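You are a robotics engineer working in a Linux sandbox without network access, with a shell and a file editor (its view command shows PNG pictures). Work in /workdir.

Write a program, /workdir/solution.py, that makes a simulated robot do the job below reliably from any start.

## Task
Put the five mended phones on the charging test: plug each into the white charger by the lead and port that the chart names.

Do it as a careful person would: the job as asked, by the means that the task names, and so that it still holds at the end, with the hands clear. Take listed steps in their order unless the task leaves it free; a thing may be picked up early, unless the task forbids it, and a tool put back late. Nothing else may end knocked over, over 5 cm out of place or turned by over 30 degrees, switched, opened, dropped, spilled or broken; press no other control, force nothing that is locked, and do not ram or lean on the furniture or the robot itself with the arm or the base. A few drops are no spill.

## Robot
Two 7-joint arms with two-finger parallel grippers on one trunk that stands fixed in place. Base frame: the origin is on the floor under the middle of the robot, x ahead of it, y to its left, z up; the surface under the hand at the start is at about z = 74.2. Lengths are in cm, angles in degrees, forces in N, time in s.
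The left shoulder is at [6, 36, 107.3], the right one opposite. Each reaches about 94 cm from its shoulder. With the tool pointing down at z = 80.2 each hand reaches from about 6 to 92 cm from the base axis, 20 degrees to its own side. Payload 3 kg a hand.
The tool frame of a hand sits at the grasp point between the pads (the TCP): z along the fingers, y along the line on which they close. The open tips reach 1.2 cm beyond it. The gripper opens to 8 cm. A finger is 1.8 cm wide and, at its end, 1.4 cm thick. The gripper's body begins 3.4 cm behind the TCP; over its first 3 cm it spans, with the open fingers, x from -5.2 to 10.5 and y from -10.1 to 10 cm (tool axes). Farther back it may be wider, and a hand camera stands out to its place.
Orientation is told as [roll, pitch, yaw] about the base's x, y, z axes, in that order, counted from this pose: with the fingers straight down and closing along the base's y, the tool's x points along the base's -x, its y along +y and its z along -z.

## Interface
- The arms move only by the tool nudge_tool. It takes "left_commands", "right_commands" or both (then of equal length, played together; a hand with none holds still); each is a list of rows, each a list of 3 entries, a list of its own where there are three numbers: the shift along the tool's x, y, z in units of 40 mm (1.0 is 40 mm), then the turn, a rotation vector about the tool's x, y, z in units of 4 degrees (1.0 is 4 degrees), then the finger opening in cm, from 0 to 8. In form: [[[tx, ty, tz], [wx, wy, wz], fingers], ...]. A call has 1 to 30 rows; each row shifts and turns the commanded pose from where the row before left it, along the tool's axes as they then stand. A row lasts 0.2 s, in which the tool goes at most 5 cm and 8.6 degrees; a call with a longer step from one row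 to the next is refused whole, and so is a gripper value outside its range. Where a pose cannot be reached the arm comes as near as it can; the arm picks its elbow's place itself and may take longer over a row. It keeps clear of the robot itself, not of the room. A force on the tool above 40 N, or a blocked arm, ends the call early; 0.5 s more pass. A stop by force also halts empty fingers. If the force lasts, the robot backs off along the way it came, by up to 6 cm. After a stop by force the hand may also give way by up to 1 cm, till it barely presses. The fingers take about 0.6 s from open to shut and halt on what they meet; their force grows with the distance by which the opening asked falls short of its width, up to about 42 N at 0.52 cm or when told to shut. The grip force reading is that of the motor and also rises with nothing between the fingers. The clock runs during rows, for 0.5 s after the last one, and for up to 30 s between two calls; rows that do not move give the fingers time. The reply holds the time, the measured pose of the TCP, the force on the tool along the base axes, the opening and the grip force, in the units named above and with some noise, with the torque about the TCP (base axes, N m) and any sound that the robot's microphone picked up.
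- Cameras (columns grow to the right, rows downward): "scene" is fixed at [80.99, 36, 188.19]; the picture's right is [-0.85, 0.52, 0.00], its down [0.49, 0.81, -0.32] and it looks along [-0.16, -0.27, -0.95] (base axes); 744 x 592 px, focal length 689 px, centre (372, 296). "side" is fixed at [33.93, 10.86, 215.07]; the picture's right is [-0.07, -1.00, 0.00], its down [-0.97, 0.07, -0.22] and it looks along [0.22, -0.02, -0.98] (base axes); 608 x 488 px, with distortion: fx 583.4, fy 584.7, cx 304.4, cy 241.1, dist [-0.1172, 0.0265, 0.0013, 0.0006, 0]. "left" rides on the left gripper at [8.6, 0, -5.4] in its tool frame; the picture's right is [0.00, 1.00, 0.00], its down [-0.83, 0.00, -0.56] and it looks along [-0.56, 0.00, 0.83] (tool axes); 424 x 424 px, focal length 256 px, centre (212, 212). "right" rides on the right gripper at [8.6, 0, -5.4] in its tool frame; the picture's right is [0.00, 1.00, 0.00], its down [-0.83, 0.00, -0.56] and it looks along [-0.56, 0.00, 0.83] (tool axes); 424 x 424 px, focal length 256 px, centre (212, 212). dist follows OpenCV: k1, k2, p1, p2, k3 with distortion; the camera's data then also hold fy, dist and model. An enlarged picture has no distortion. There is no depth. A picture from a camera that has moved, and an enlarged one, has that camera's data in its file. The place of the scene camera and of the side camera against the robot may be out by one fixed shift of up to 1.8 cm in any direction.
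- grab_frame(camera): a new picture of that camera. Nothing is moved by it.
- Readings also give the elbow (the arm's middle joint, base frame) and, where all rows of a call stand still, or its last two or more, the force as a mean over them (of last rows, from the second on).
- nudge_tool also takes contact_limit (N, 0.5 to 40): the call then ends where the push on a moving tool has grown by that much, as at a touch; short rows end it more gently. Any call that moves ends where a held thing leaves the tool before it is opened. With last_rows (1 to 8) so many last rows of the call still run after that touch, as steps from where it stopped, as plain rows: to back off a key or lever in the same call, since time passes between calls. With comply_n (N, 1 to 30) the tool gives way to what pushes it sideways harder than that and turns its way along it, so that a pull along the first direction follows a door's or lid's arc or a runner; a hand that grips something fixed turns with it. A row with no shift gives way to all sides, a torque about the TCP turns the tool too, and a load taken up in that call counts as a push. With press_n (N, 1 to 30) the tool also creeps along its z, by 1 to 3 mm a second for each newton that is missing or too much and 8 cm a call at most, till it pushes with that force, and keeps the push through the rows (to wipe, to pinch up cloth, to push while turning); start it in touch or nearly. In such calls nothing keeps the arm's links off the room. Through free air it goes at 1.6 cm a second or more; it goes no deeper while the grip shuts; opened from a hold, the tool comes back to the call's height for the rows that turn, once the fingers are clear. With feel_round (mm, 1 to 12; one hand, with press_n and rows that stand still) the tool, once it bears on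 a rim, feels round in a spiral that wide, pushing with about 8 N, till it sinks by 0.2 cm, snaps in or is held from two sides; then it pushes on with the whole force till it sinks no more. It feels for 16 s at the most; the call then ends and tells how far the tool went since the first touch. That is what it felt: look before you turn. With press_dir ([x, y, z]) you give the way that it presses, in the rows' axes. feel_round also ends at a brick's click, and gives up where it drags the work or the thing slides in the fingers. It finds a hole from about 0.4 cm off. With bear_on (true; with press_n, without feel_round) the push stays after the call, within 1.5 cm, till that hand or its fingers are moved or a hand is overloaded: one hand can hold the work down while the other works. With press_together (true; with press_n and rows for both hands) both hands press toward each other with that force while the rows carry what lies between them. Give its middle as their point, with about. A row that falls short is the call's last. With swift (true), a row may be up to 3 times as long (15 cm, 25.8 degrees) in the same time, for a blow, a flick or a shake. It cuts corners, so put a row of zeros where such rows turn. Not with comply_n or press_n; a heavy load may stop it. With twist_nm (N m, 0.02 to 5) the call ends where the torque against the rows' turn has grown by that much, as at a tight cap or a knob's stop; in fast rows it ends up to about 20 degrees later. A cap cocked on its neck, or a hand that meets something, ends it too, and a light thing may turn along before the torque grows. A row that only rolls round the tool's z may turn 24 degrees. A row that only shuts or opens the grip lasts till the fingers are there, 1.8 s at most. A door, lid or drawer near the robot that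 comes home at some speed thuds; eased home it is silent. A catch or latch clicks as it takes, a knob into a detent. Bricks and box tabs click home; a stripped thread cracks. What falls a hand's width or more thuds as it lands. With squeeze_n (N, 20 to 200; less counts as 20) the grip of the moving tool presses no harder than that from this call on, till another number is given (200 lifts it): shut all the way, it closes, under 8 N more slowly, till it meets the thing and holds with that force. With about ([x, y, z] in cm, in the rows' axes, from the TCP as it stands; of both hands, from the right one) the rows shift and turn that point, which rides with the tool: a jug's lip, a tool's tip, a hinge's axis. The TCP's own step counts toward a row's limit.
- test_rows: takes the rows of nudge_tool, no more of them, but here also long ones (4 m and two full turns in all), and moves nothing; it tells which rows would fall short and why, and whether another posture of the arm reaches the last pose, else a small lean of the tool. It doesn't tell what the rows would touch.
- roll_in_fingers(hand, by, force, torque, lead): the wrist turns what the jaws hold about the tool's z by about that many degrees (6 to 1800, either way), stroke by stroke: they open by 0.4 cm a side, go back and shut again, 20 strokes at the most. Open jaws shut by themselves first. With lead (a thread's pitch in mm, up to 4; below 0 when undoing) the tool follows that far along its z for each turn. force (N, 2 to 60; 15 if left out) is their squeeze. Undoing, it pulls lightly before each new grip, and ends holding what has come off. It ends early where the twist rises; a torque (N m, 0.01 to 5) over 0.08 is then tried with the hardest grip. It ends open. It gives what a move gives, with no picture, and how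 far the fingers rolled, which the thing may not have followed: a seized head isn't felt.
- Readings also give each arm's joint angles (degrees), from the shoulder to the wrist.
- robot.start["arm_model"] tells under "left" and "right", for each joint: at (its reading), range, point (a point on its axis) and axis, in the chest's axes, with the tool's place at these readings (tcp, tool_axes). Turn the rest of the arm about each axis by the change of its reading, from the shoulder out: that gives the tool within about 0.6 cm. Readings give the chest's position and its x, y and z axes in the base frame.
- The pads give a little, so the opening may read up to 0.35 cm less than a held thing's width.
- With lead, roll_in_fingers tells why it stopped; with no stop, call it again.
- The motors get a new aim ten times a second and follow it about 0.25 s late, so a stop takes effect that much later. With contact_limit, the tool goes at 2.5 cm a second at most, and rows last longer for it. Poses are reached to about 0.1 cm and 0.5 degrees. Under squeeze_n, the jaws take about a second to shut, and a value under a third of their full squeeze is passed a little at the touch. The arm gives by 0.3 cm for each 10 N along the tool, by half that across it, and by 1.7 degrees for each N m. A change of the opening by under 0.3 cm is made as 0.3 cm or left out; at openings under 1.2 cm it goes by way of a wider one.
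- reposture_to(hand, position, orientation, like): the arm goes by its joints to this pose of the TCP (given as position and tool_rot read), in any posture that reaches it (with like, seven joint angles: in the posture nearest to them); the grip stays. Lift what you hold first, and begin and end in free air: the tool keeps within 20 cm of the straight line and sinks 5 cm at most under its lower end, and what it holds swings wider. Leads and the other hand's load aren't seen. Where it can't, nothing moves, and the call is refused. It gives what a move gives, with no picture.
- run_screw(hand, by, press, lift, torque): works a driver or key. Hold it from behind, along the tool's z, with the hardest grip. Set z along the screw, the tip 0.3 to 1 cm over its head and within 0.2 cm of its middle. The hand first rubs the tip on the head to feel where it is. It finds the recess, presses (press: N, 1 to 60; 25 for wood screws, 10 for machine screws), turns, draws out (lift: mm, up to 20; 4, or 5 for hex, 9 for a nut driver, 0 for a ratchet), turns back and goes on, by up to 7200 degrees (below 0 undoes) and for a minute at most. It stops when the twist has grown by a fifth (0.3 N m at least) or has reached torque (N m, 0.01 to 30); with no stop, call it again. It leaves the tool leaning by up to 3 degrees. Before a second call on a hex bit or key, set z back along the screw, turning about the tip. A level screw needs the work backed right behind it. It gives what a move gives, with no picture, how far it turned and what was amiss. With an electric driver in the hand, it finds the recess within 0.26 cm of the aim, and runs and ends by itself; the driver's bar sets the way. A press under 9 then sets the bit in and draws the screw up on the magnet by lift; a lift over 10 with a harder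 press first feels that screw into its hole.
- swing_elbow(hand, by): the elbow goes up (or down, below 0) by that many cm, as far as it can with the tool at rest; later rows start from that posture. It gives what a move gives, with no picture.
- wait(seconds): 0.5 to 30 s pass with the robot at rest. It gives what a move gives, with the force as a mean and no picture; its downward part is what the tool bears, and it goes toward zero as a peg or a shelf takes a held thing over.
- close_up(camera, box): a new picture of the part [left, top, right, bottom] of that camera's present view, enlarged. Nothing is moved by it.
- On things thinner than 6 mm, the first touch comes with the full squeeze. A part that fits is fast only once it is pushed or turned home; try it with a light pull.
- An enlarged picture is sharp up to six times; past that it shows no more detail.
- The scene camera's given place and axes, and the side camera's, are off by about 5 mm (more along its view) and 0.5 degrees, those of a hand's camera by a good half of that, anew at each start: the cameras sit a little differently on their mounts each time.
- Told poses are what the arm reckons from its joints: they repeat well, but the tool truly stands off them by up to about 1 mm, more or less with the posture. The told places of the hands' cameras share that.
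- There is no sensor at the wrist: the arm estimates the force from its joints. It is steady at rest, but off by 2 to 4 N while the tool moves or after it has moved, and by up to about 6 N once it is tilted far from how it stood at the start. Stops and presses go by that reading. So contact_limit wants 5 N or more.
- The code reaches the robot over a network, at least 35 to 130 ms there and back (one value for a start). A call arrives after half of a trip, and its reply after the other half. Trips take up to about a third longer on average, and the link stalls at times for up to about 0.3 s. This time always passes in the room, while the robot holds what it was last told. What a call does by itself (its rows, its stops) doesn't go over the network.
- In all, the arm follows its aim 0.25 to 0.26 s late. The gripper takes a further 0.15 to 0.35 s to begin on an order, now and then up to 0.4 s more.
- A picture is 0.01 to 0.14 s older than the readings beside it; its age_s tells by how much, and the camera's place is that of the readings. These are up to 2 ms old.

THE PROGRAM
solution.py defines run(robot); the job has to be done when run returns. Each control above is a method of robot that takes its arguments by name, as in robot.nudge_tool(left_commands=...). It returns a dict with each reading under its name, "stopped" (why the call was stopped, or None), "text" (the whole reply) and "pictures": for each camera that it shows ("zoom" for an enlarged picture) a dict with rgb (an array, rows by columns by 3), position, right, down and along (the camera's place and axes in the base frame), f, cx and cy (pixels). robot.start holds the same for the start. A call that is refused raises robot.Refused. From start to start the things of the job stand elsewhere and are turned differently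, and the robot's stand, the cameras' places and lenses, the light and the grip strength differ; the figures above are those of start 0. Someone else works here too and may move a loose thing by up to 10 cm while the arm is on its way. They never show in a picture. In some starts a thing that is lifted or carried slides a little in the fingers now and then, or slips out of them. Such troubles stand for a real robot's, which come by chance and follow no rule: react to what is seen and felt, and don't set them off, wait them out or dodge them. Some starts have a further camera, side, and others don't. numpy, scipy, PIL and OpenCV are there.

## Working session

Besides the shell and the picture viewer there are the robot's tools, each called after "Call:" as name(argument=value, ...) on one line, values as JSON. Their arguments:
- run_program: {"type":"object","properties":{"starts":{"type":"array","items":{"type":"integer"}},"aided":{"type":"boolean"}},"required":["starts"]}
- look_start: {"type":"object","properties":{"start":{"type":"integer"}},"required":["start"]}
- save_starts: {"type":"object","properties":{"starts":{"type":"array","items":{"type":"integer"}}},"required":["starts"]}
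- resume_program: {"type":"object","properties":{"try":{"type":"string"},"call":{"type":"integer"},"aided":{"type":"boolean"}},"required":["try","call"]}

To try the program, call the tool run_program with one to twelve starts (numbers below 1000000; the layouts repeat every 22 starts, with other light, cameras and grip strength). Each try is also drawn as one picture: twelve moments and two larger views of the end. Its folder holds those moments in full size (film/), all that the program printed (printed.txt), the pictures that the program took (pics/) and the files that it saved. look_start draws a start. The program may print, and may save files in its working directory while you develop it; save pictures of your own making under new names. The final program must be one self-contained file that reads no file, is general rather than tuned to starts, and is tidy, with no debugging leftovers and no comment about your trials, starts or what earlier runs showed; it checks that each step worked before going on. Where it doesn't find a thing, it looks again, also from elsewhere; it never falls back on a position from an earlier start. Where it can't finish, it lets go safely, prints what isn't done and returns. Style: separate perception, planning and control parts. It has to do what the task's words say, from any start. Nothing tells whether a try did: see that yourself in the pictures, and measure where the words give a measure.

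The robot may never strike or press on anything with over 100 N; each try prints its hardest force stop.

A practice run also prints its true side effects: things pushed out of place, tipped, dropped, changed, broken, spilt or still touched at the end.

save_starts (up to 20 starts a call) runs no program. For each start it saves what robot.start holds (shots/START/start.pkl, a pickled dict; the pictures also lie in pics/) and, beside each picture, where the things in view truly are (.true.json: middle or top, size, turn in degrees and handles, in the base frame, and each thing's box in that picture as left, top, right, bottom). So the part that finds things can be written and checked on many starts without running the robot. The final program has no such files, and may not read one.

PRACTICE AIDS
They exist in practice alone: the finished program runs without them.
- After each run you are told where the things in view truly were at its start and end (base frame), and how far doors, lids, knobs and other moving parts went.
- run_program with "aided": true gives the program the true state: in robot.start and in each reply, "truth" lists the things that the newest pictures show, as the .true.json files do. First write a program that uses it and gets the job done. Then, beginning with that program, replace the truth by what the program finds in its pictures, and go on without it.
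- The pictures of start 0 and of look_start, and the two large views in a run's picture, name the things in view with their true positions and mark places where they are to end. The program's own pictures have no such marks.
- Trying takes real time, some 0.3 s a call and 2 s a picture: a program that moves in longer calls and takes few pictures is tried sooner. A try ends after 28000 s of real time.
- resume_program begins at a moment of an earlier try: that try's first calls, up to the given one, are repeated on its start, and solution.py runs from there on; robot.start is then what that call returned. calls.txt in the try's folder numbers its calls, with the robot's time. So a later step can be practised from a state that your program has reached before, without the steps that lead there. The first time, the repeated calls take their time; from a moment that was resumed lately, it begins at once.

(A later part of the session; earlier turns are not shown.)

Call:
run_program(starts=[300,301,302,303,304,305,306,307,320,322,319,321], aided=false)

```text
start 300: the program ran to its end; ended at 947 s after 486 calls; force stops 0; side effects: none; picture: runs/063_start300/film.png
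truly, at the start (base frame, cm): green lead middle [58.9, 34.0, 74.4]; large green plug middle [58.3, 23.5, 74.6], turned -171.0 degrees; oval green plug middle [62.6, 24.2, 74.5], turned -171.0 degrees; red lead middle [41.1, 15.4, 74.2]; large red plug middle [41.4, 4.9, 74.4], turned -166.0 degrees; small red plug middle [45.7, 6.0, 74.3], turned -166.0 degrees; yellow lead middle [61.9, 6.9, 74.4]; large yellow plug middle [56.3, 15.3, 74.6], turned 30.0 degrees; oval yellow plug middle [60.2, 17.5, 74.5], turned 30.0 degrees; white lead middle [60.0, -27.7, 74.5]; large white plug middle [54.3, -18.6, 74.6], turned 20.0 degrees; small white plug middle [58.8, -17.8, 74.5], turned 21.0 degrees; blue lead middle [65.7, -24.5, 74.5]; large blue plug middle [65.1, -14.5, 74.6], turned -9.0 degrees; oval blue plug middle [69.1, -14.4, 74.5], turned -8.0 degrees; mended phone middle [77.5, -11.2, 80.0], turned -90.0 degrees
truly, at the end (base frame, cm): green lead middle [58.5, 15.3, 76.3]; large green plug middle [64.7, 7.6, 76.4], turned -90.0 degrees; oval green plug middle [70.4, 19.2, 80.0], turned -90.0 degrees; red lead middle [58.4, 7.8, 76.3]; large red plug middle [64.7, 0.4, 76.4], turned -90.0 degrees; small red plug middle [70.4, 11.6, 80.0], turned -90.0 degrees; yellow lead middle [58.1, 7.0, 76.3]; large yellow plug middle [64.8, 11.2, 76.4], turned -90.0 degrees; oval yellow plug middle [70.4, 3.9, 80.0], turned -90.0 degrees; white lead middle [58.3, -4.4, 76.4]; large white plug middle [64.7, -3.2, 76.4], turned -90.0 degrees; small white plug middle [70.4, -3.6, 80.1], turned -90.0 degrees; blue lead middle [58.8, -5.2, 76.3]; large blue plug middle [64.8, 4.0, 76.4], turned -90.0 degrees; oval blue plug middle [70.4, -11.2, 80.0], turned -90.0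 degrees
All five phones are plugged in as the chart says.

start 301: the program ran to its end; ended at 1073 s after 538 calls; force stops 0; side effects: none; picture: runs/063_start301/film.png
truly, at the start (base frame, cm): green lead middle [75.0, 29.5, 74.4]; large green plug middle [70.7, 19.9, 74.6], turned 168.0 degrees; oval green plug middle [75.1, 19.0, 74.5], turned 168.0 degrees; red lead middle [65.8, 28.5, 74.4]; large red plug middle [62.4, 18.6, 74.6], turned 173.0 degrees; small red plug middle [66.8, 18.2, 74.5], turned 173.0 degrees; yellow lead middle [67.1, -9.5, 74.4]; large yellow plug middle [67.6, 0.9, 74.6], turned -15.0 degrees; oval yellow plug middle [71.9, -0.2, 74.5], turned -15.0 degrees; white lead middle [56.4, -24.4, 74.3]; large white plug middle [56.9, -14.0, 74.4], turned -15.0 degrees; small white plug middle [61.1, -15.2, 74.5], turned -15.0 degrees; blue lead middle [74.2, -30.8, 74.4]; large blue plug middle [76.1, -20.5, 74.6], turned -23.0 degrees; oval blue plug middle [80.2, -22.2, 74.5], turned -23.0 degrees; main board middle [67.5, -44.3, 75.6], turned -90.0 degrees
truly, at the end (base frame, cm): green lead middle [68.5, 10.3, 76.4]; large green plug middle [74.7, 2.6, 76.4], turned -90.0 degrees; oval green plug middle [80.4, 14.2, 80.0], turned -90.0 degrees; red lead middle [70.1, 1.7, 77.5]; large red plug middle [74.7, -4.6, 76.4], turned -90.0 degrees; small red plug middle [80.4, 6.6, 80.0], turned -90.0 degrees; yellow lead middle [68.4, 0.4, 76.3]; large yellow plug middle [74.7, 6.2, 76.4], turned -90.0 degrees; oval yellow plug middle [80.5, -1.0, 80.0], turned -90.0 degrees; white lead middle [68.3, -9.8, 76.5]; large white plug middle [74.7, -8.2, 76.4], turned -91.0 degrees; small white plug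 middle [80.4, -8.6, 80.1], turned -90.0 degrees; blue lead middle [68.7, -10.0, 76.3]; large blue plug middle [74.7, -1.0, 76.4], turned -90.0 degrees; oval blue plug middle [80.4, -16.2, 80.0], turned -90.0 degrees
All five phones are plugged in as the chart says.

start 302: the program ran to its end; ended at 1268 s after 770 calls; force stops 0; side effects: none; picture: runs/063_start302/film.png
truly, at the start (base frame, cm): green lead middle [70.0, 37.2, 74.4]; large green plug middle [64.6, 28.2, 74.6], turned 161.0 degrees; oval green plug middle [68.8, 26.8, 74.5], turned 161.0 degrees; red lead middle [48.4, 34.7, 74.2]; large red plug middle [48.2, 24.3, 74.4], turned -169.0 degrees; small red plug middle [52.5, 25.1, 74.3], turned -169.0 degrees; yellow lead middle [53.4, 15.2, 74.3]; large yellow plug middle [56.7, 25.2, 74.6], turned -30.0 degrees; oval yellow plug middle [60.5, 23.0, 74.5], turned -30.0 degrees; white lead middle [63.9, 0.4, 74.5]; large white plug middle [63.7, 9.8, 74.6], turned 7.0 degrees; small white plug middle [68.1, 10.3, 74.5], turned 7.0 degrees; blue lead middle [62.8, -11.0, 74.4]; large blue plug middle [66.3, -1.2, 74.6], turned -32.0 degrees; oval blue plug middle [70.0, -3.5, 74.5], turned -32.0 degrees; main board middle [62.5, -29.3, 75.6], turned -90.0 degrees
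truly, at the end (base frame, cm): green lead middle [63.5, 25.4, 76.3]; large green plug middle [69.7, 17.6, 76.4], turned -90.0 degrees; oval green plug middle [75.5, 29.2, 80.0], turned -90.0 degrees; red lead middle [63.5, 17.9, 76.3]; large red plug middle [69.7, 10.4, 76.4], turned -90.0 degrees; small red plug middle [75.4, 21.6, 80.0], turned -90.0 degrees; yellow lead middle [63.6, 15.0, 76.2]; large yellow plug middle [69.7, 21.2, 76.4], turned -90.0 degrees; oval yellow plug middle [75.4, 14.0, 80.0], turned -90.0 degrees; white lead middle [63.2, 7.4, 76.5]; large white plug middle [69.7, 6.8, 76.4], turned -90.0 degrees; small white plug middle [75.4, 6.4, 80.0], turned -90.0 degrees; blue lead middle [63.8, 4.9, 76.3]; large blue plug middle [69.7, 14.0, 76.4], turned -90.0 degrees; oval blue plug middle [75.4, -1.2, 80.0], turned -90.0 degrees
Trying again: the fingers do not hold the lead properly: 0.0 cm
Trying again: the lead is not where it was seen
Trying again: the lead is not where it was seen
Trying again: something lies under the fingers
All five phones are plugged in as the chart says.

start 303: the program ran to its end; ended at 1488 s after 692 calls; force stops 0; side effects: none; picture: runs/063_start303/film.png
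truly, at the start (base frame, cm): green lead middle [66.0, 38.5, 74.5]; large green plug middle [68.4, 28.2, 74.6], turned -154.0 degrees; oval green plug middle [72.3, 30.2, 74.5], turned -154.0 degrees; red lead middle [63.4, 37.7, 74.6]; large red plug middle [57.1, 29.3, 74.4], turned 155.0 degrees; small red plug middle [61.0, 27.6, 74.6], turned 153.0 degrees; yellow lead middle [68.6, 4.4, 74.4]; large yellow plug middle [64.5, 14.1, 74.6], turned 11.0 degrees; oval yellow plug middle [68.9, 14.9, 74.5], turned 11.0 degrees; white lead middle [64.1, -14.5, 74.5]; large white plug middle [63.4, -3.8, 74.6], turned -8.0 degrees; small white plug middle [67.5, -4.9, 74.6], turned -8.0 degrees; blue lead middle [66.4, -8.4, 74.5]; large blue plug middle [65.4, 2.1, 74.6], turned -7.0 degrees; oval blue plug middle [69.7, 1.5, 74.6], turned -6.0 degrees; main board middle [67.5, -29.3, 75.6], turned -90.0 degrees
truly, at the end (base frame, cm): green lead middle [68.4, 24.8, 76.3]; large green plug middle [74.8, 17.6, 76.4], turned -90.0 degrees; oval green plug middle [80.4, 29.1, 80.0], turned -90.0 degrees; red lead middle [68.4, 17.7, 76.3]; large red plug middle [74.7, 10.4, 76.4], turned -90.0 degrees; small red plug middle [80.4, 21.6, 80.0], turned -90.0 degrees; yellow lead middle [68.2, 16.0, 76.3]; large yellow plug middle [74.7, 21.2, 76.4], turned -91.0 degrees; oval yellow plug middle [80.4, 14.0, 80.0], turned -90.0 degrees; white lead middle [68.5, 5.7, 76.2]; large white plug middle [74.8, 6.8, 76.4], turned -90.0 degrees; small white plug middle [80.4, 6.4, 80.1], turned -90.0 degrees; blue lead middle [68.7, 5.4, 76.5]; large blue plug middle [74.8, 14.0, 76.4], turned -90.0 degrees; oval blue plug middle [80.4, -1.2, 80.0], turned -90.0 degrees
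Trying again: the plug does not go in
All five phones are plugged in as the chart says.

start 304: the program ran to its end; ended at 982 s after 510 calls; force stops 0; side effects: none; picture: runs/063_start304/film.png
truly, at the start (base frame, cm): green lead middle [70.5, 31.5, 74.4]; large green plug middle [62.8, 24.3, 74.6], turned 145.0 degrees; oval green plug middle [66.5, 21.8, 74.5], turned 145.0 degrees; red lead middle [46.2, 23.0, 74.2]; large red plug middle [42.3, 13.2, 74.4], turned 171.0 degrees; small red plug middle [46.7, 12.6, 74.3], turned 171.0 degrees; yellow lead middle [53.2, -9.3, 74.4]; large yellow plug middle [55.0, 1.3, 74.6], turned -28.0 degrees; oval yellow plug middle [58.8, -0.8, 74.5], turned -28.0 degrees; white lead middle [46.2, -17.1, 74.2]; large white plug middle [46.1, -6.6, 74.4], turned -12.0 degrees; small white plug middle [50.4, -7.6, 74.5], turned -12.0 degrees; blue lead middle [65.8, -15.4, 74.4]; large blue plug middle [58.9, -7.5, 74.6], turned 29.0 degrees; oval blue plug middle [62.7, -5.4, 74.5], turned 29.0 degrees; main board middle [57.5, -39.3, 75.6], turned -90.0 degrees
truly, at the end (base frame, cm): green lead middle [58.4, 15.2, 76.2]; large green plug middle [64.7, 7.6, 76.4], turned -90.0 degrees; oval green plug middle [70.4, 19.2, 80.0], turned -90.0 degrees; red lead middle [58.4, 7.8, 76.3]; large red plug middle [64.7, 0.4, 76.4], turned -90.0 degrees; small red plug middle [70.4, 11.6, 80.0], turned -90.0 degrees; yellow lead middle [58.7, 4.8, 76.1]; large yellow plug middle [64.8, 11.2, 76.4], turned -90.0 degrees; oval yellow plug middle [70.4, 4.0, 80.0], turned -90.0 degrees; white lead middle [58.8, -6.1, 76.3]; large white plug middle [64.8, -3.2, 76.4], turned -90.0 degrees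; small white plug middle [70.4, -3.7, 80.1], turned -90.0 degrees; blue lead middle [58.7, -5.2, 76.4]; large blue plug middle [64.7, 4.0, 76.4], turned -90.0 degrees; oval blue plug middle [70.4, -11.2, 80.0], turned -90.0 degrees
All five phones are plugged in as the chart says.

start 305: the program ran to its end; ended at 985 s after 515 calls; force stops 0; side effects: none; picture: runs/063_start305/film.png
truly, at the start (base frame, cm): green lead middle [74.2, 28.2, 74.4]; large green plug middle [67.1, 20.5, 74.6], turned 150.0 degrees; oval green plug middle [71.0, 18.3, 74.5], turned 150.0 degrees; red lead middle [62.8, 22.4, 74.4]; large red plug middle [58.4, 12.9, 74.6], turned 168.0 degrees; small red plug middle [62.7, 12.0, 74.5], turned 168.0 degrees; yellow lead middle [60.4, -9.5, 74.4]; large yellow plug middle [60.8, 1.0, 74.6], turned -14.0 degrees; oval yellow plug middle [65.1, -0.1, 74.5], turned -14.0 degrees; white lead middle [58.6, -22.0, 74.4]; large white plug middle [51.4, -14.5, 74.4], turned 32.0 degrees; small white plug middle [54.9, -12.4, 74.5], turned 30.0 degrees; blue lead middle [62.5, -29.7, 74.5]; large blue plug middle [64.2, -19.5, 74.6], turned -21.0 degrees; oval blue plug middle [68.3, -20.8, 74.5], turned -22.0 degrees; main board middle [62.5, -44.3, 75.6], turned -90.0 degrees
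truly, at the end (base frame, cm): green lead middle [63.5, 10.3, 76.4]; large green plug middle [69.8, 2.6, 76.4], turned -90.0 degrees; oval green plug middle [75.5, 14.2, 80.0], turned -90.0 degrees; red lead middle [63.3, 2.2, 76.3]; large red plug middle [69.7, -4.6, 76.4], turned -90.0 degrees; small red plug middle [75.4, 6.6, 80.1], turned -90.0 degrees; yellow lead middle [63.4, 0.4, 76.4]; large yellow plug middle [69.7, 6.2, 76.4], turned -90.0 degrees; oval yellow plug middle [75.5, -1.0, 80.0], turned -90.0 degrees; white lead middle [64.1, -11.4, 76.2]; large white plug middle [69.7, -8.2, 76.4], turned -90.0 degrees; small white plug middle [75.4, -8.6, 80.1], turned -90.0 degrees; blue lead middle [65.3, -9.1, 77.7]; large blue plug middle [69.8, -1.0, 76.4], turned -90.0 degrees; oval blue plug middle [75.5, -16.2, 80.0], turned -90.0 degrees
All five phones are plugged in as the chart says.

start 306: the program ran to its end; ended at 897 s after 458 calls; force stops 0; side effects: none; picture: runs/063_start306/film.png
truly, at the start (base frame, cm): green lead middle [67.2, 35.8, 74.4]; large green plug middle [63.5, 26.0, 74.6], turned 171.0 degrees; oval green plug middle [67.8, 25.4, 74.5], turned 171.0 degrees; red lead middle [42.4, 21.3, 74.2]; large red plug middle [47.1, 12.0, 74.4], turned -141.0 degrees; small red plug middle [50.5, 14.8, 74.3], turned -141.0 degrees; yellow lead middle [61.8, -2.2, 74.4]; large yellow plug middle [54.1, 4.9, 74.6], turned 35.0 degrees; oval yellow plug middle [57.7, 7.4, 74.5], turned 35.0 degrees; white lead middle [48.8, -14.2, 74.2]; large white plug middle [50.5, -3.9, 74.4], turned -22.0 degrees; small white plug middle [54.5, -5.5, 74.6], turned -22.0 degrees; blue lead middle [67.3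, -15.2, 74.4]; large blue plug middle [63.8, -5.4, 74.6], turned 5.0 degrees; oval blue plug middle [68.5, -4.7, 74.5], turned 6.0 degrees; main board middle [62.5, -34.3, 75.6], turned -90.0 degrees
truly, at the end (base frame, cm): green lead middle [63.4, 19.7, 76.3]; large green plug middle [69.8, 12.6, 76.4], turned -90.0 degrees; oval green plug middle [75.5, 24.2, 80.0], turned -90.0 degrees; red lead middle [63.5, 12.8, 76.3]; large red plug middle [69.8, 5.4, 76.4], turned -90.0 degrees; small red plug middle [75.4, 16.5, 80.0], turned -90.0 degrees; yellow lead middle [63.7, 9.7, 76.3]; large yellow plug middle [69.8, 16.2, 76.4], turned -90.0 degrees; oval yellow plug middle [75.4, 9.0, 80.0], turned -90.0 degrees; white lead middle [63.3, 1.1, 76.3]; large white plug middle [69.7, 1.8, 76.4], turned -90.0 degrees; small white plug middle [75.4, 1.4, 80.0], turned -90.0 degrees; blue lead middle [63.8, 0.0, 76.3]; large blue plug middle [69.8, 9.0, 76.4], turned -90.0 degrees; oval blue plug middle [75.4, -6.2, 80.0], turned -90.0 degrees
All five phones are plugged in as the chart says.

start 307: the program ran to its end; ended at 1199 s after 586 calls; force stops 0; side effects: none; picture: runs/063_start307/film.png
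truly, at the start (base frame, cm): green lead middle [66.3, 23.9, 74.4]; large green plug middle [62.9, 14.0, 74.6], turned 173.0 degrees; oval green plug middle [67.3, 13.5, 74.5], turned 173.0 degrees; red lead middle [55.9, 12.3, 74.4]; large red plug middle [54.1, 2.0, 74.6], turned -178.0 degrees; small red plug middle [58.5, 2.3, 74.5], turned -178.0 degrees; yellow lead middle [62.6, -15.8, 74.4]; large yellow plug middle [60.3, -5.7, 74.6], turned 2.0 degrees; oval yellow plug middle [64.4, -5.4, 74.5], turned -4.0 degrees; white lead middle [54.2, -13.8, 74.3]; large white plug middle [49.3, -4.6, 74.4], turned 16.0 degrees; small white plug middle [53.4, -3.5, 74.4], turned 17.0 degrees; blue lead middle [72.4, -30.6, 74.4]; large blue plug middle [70.5, -20.3, 74.6], turned -2.0 degrees; oval blue plug middle [74.9, -20.5, 74.5], turned -2.0 degrees; main board middle [62.5, -44.3, 75.6], turned -90.0 degrees
truly, at the end (base frame, cm): green lead middle [63.5, 10.2, 76.3]; large green plug middle [69.7, 2.6, 76.4], turned -90.0 degrees; oval green plug middle [75.5, 14.2, 80.0], turned -90.0 degrees; red lead middle [63.3, 1.7, 76.5]; large red plug middle [69.7, -4.6, 76.4], turned -90.0 degrees; small red plug middle [75.4, 6.6, 80.0], turned -90.0 degrees; yellow lead middle [63.5, 0.5, 76.4]; large yellow plug middle [69.7, 6.2, 76.4], turned -90.0 degrees; oval yellow plug middle [75.5, -1.0, 80.0], turned -90.0 degrees; white lead middle [64.1, -11.4, 76.1]; large white plug middle [69.7, -8.2, 76.4], turned -90.0 degrees; small white plug middle [75.4, -8.6, 80.1], turned -90.0 degrees; blue lead middle [65.4, -8.9, 77.5]; large blue plug middle [69.7, -1.0, 76.4], turned -90.0 degrees; oval blue plug middle [75.5, -16.2, 80.0], turned -90.0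 degrees
All five phones are plugged in as the chart says.

start 320: the program ran to its end; ended at 1111 s after 574 calls; force stops 0; side effects: none; picture: runs/063_start320/film.png
truly, at the start (base frame, cm): green lead middle [68.6, 28.9, 74.4]; large green plug middle [67.8, 18.5, 74.6], turned -172.0 degrees; oval green plug middle [72.2, 19.1, 74.5], turned -172.0 degrees; red lead middle [43.3, 12.2, 74.2]; large red plug middle [41.6, 1.8, 74.4], turned -177.0 degrees; small red plug middle [46.0, 2.1, 74.3], turned -177.0 degrees; yellow lead middle [57.4, 2.9, 74.4]; large yellow plug middle [58.0, 13.4, 74.6], turned -16.0 degrees; oval yellow plug middle [62.3, 12.1, 74.5], turned -16.0 degrees; white lead middle [60.1, -30.3, 74.4]; large white plug middle [53.7, -22.1, 74.6], turned 26.0 degrees; small white plug middle [57.7, -20.2, 74.5], turned 26.0 degrees; blue lead middle [67.9, -27.9, 74.4]; large blue plug middle [64.2, -18.1, 74.6], turned 8.0 degrees; oval blue plug middle [68.6, -17.5, 74.5], turned 8.0 degrees; mended phone middle [77.5, 14.2, 80.0], turned -90.0 degrees
truly, at the end (base frame, cm): green lead middle [58.5, 10.3, 76.3]; large green plug middle [64.7, 2.6, 76.4], turned -90.0 degrees; oval green plug middle [70.5, 14.2, 80.0], turned -90.0 degrees; red lead middle [58.5, 2.9, 76.4]; large red plug middle [64.7, -4.6, 76.4], turned -90.0 degrees; small red plug middle [70.4, 6.5, 80.0], turned -90.0 degrees; yellow lead middle [58.2, 1.4, 76.1]; large yellow plug middle [64.7, 6.2, 76.4], turned -90.0 degrees; oval yellow plug middle [70.4, -1.0, 80.0], turned -90.0 degrees; white lead middle [58.4, -9.8, 76.4]; large white plug middle [64.7, -8.2, 76.4], turned -90.0 degrees; small white plug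 middle [70.4, -8.6, 80.1], turned -90.0 degrees; blue lead middle [58.8, -10.2, 76.4]; large blue plug middle [64.8, -1.0, 76.4], turned -90.0 degrees; oval blue plug middle [70.4, -16.2, 80.0], turned -90.0 degrees
All five phones are plugged in as the chart says.

start 322: the program ran to its end; ended at 957 s after 481 calls; force stops 0; side effects: none; picture: runs/063_start322/film.png
truly, at the start (base frame, cm): green lead middle [58.9, 34.0, 74.4]; large green plug middle [58.3, 23.5, 74.6], turned -171.0 degrees; oval green plug middle [62.6, 24.2, 74.5], turned -171.0 degrees; red lead middle [41.1, 15.4, 74.2]; large red plug middle [41.4, 4.9, 74.4], turned -166.0 degrees; small red plug middle [45.7, 6.0, 74.3], turned -166.0 degrees; yellow lead middle [61.9, 6.9, 74.4]; large yellow plug middle [56.3, 15.3, 74.6], turned 30.0 degrees; oval yellow plug middle [60.2, 17.5, 74.5], turned 30.0 degrees; white lead middle [60.0, -27.7, 74.5]; large white plug middle [54.3, -18.6, 74.6], turned 20.0 degrees; small white plug middle [58.8, -17.8, 74.5], turned 21.0 degrees; blue lead middle [65.7, -24.5, 74.5]; large blue plug middle [65.1, -14.5, 74.6], turned -9.0 degrees; oval blue plug middle [69.1, -14.4, 74.5], turned -8.0 degrees; mended phone middle [77.5, 19.2, 80.0], turned -90.0 degrees
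truly, at the end (base frame, cm): green lead middle [58.5, 15.2, 76.4]; large green plug middle [64.8, 7.6, 76.4], turned -90.0 degrees; oval green plug middle [70.5, 19.2, 80.0], turned -90.0 degrees; red lead middle [58.5, 7.8, 76.3]; large red plug middle [64.8, 0.4, 76.4], turned -90.0 degrees; small red plug middle [70.4, 11.6, 80.1], turned -90.0 degrees; yellow lead middle [58.1, 7.2, 76.4]; large yellow plug middle [64.8, 11.2, 76.4], turned -90.0 degrees; oval yellow plug middle [70.5, 3.9, 80.0], turned -90.0 degrees; white lead middle [58.5, -5.4, 76.5]; large white plug middle [64.7, -3.2, 76.4], turned -90.0 degrees; small white plug middle [70.4, -3.7, 80.1], turned -90.0 degrees; blue lead middle [58.7, -5.2, 76.5]; large blue plug middle [64.8, 4.0, 76.4], turned -90.0 degrees; oval blue plug middle [70.5, -11.2, 80.0], turned -90.0 degrees
All five phones are plugged in as the chart says.

start 319: the program ran to its end; ended at 1025 s after 529 calls; force stops 0; side effects: none; picture: runs/063_start319/film.png
truly, at the start (base frame, cm): green lead middle [64.7, 26.8, 74.4]; large green plug middle [63.2, 16.4, 74.6], turned -176.0 degrees; oval green plug middle [67.5, 16.7, 74.5], turned -176.0 degrees; red lead middle [50.8, 20.3, 74.2]; large red plug middle [47.6, 10.3, 74.4], turned 175.0 degrees; small red plug middle [52.0, 10.0, 74.3], turned 175.0 degrees; yellow lead middle [62.3, -0.7, 74.4]; large yellow plug middle [60.1, 9.6, 74.6], turned 0.0 degrees; oval yellow plug middle [64.5, 9.5, 74.5], turned 0.0 degrees; white lead middle [54.2, -21.8, 74.3]; large white plug middle [54.2, -11.3, 74.6], turned -12.0 degrees; small white plug middle [58.5, -12.3, 74.5], turned -12.0 degrees; blue lead middle [77.3,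 -28.0, 74.4]; large blue plug middle [70.3, -20.2, 74.6], turned 30.0 degrees; oval blue plug middle [74.1, -18.1, 74.5], turned 30.0 degrees; main board middle [62.5, -44.3, 75.6], turned -90.0 degrees
truly, at the end (base frame, cm): green lead middle [63.4, 10.0, 76.3]; large green plug middle [69.8, 2.6, 76.4], turned -90.0 degrees; oval green plug middle [75.5, 14.2, 80.0], turned -90.0 degrees; red lead middle [63.5, 2.9, 76.4]; large red plug middle [69.8, -4.6, 76.4], turned -90.0 degrees; small red plug middle [75.4, 6.6, 80.0], turned -90.0 degrees; yellow lead middle [63.5, 0.3, 76.2]; large yellow plug middle [69.7, 6.2, 76.4], turned -90.0 degrees; oval yellow plug middle [75.4, -1.1, 80.0], turned -90.0 degrees; white lead middle [63.5, -10.0, 76.4]; large white plug middle [69.7, -8.2, 76.4], turned -90.0 degrees; small white plug middle [75.4, -8.6, 80.1], turned -90.0 degrees; blue lead middle [63.8, -10.2, 76.4]; large blue plug middle [69.7, -1.0, 76.4], turned -90.0 degrees; oval blue plug middle [75.4, -16.2, 80.0], turned -90.0 degrees
All five phones are plugged in as the chart says.

start 321: the program ran to its end; ended at 1013 s after 533 calls; force stops 0; side effects: none; picture: runs/063_start321/film.png
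truly, at the start (base frame, cm): green lead middle [70.3, 23.6, 74.4]; large green plug middle [65.3, 14.4, 74.6], turned 164.0 degrees; oval green plug middle [69.6, 13.2, 74.5], turned 164.0 degrees; red lead middle [57.6, 22.9, 74.4]; large red plug middle [52.1, 14.0, 74.4], turned 161.0 degrees; small red plug middle [56.3, 12.6, 74.5], turned 161.0 degrees; yellow lead middle [59.9, -15.6, 74.4]; large yellow plug middle [54.2, -6.6, 74.6], turned 11.0 degrees; oval yellow plug middle [58.5, -5.8, 74.5], turned 11.0 degrees; white lead middle [53.6, -22.2, 74.3]; large white plug middle [51.2, -12.0, 74.4], turned 1.0 degrees; small white plug middle [55.5, -12.0, 74.5], turned 2.0 degrees; blue lead middle [74.4, -27.6, 74.4]; large blue plug middle [67.7, -19.5, 74.6], turned 27.0 degrees; oval blue plug middle [71.7, -17.5, 74.5], turned 27.0 degrees; mended phone middle [82.5, 14.2, 80.0], turned -90.0 degrees
truly, at the end (base frame, cm): green lead middle [63.3, 9.0, 76.6]; large green plug middle [69.7, 2.6, 76.4], turned -90.0 degrees; oval green plug middle [75.5, 14.2, 80.0], turned -90.0 degrees; red lead middle [63.4, 2.8, 76.3]; large red plug middle [69.7, -4.6, 76.4], turned -90.0 degrees; small red plug middle [75.4, 6.6, 80.0], turned -90.0 degrees; yellow lead middle [63.3, 1.8, 76.2]; large yellow plug middle [69.7, 6.2, 76.4], turned -90.0 degrees; oval yellow plug middle [75.5, -1.0, 80.0], turned -90.0 degrees; white lead middle [63.4, -9.9, 76.4]; large white plug middle [69.7, -8.2, 76.4], turned -90.0 degrees; small white plug middle [75.4, -8.6, 80.1], turned -90.0 degrees; blue lead middle [63.8, -10.2, 76.4]; large blue plug middle [69.7, -1.0, 76.4], turned -90.0 degrees; oval blue plug middle [75.5, -16.2, 80.0], turned -90.0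 degrees
All five phones are plugged in as the chart says.
```

```bash
cd /workdir && cmp solution.py clean_062.py.txt && echo same && wc -l solution.py && ls runs | grep 063 && grep -nE "open\(|pickle|truth|imwrite|\.save\(|start [0-9]+|trial|debug" solution.py | head -20; cat runs/063_start302/printed.txt | head -40; echo ----; cat runs/063_start303/printed.txt | head -40
```

```text
same
2235 solution.py
063_start300
063_start301
063_start302
063_start303
063_start304
063_start305
063_start306
063_start307
063_start319
063_start320
063_start321
063_start322
135:        trials = best + grid(*(span(half, step) for half, step in stage))
136:        values = score(trials)
137:        best, value = trials[np.argmax(values)], float(np.max(values))
Trying again: the fingers do not hold the lead properly: 0.0 cm
Trying again: the lead is not where it was seen
Trying again: the lead is not where it was seen
Trying again: something lies under the fingers
All five phones are plugged in as the chart says.
----
Trying again: the plug does not go in
All five phones are plugged in as the chart says.
```

View /workdir/runs/063_start302/film.png

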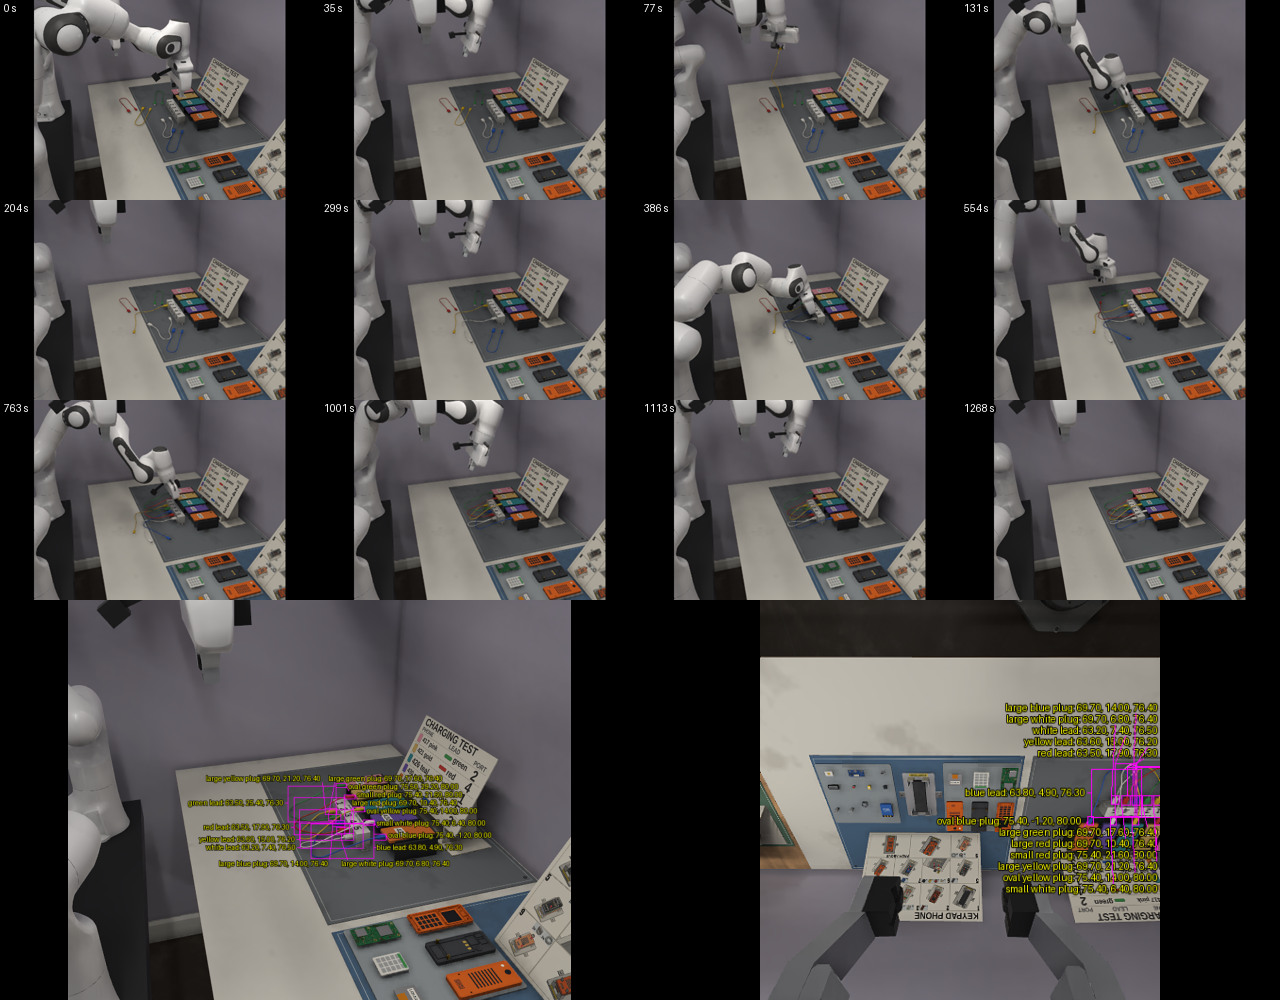

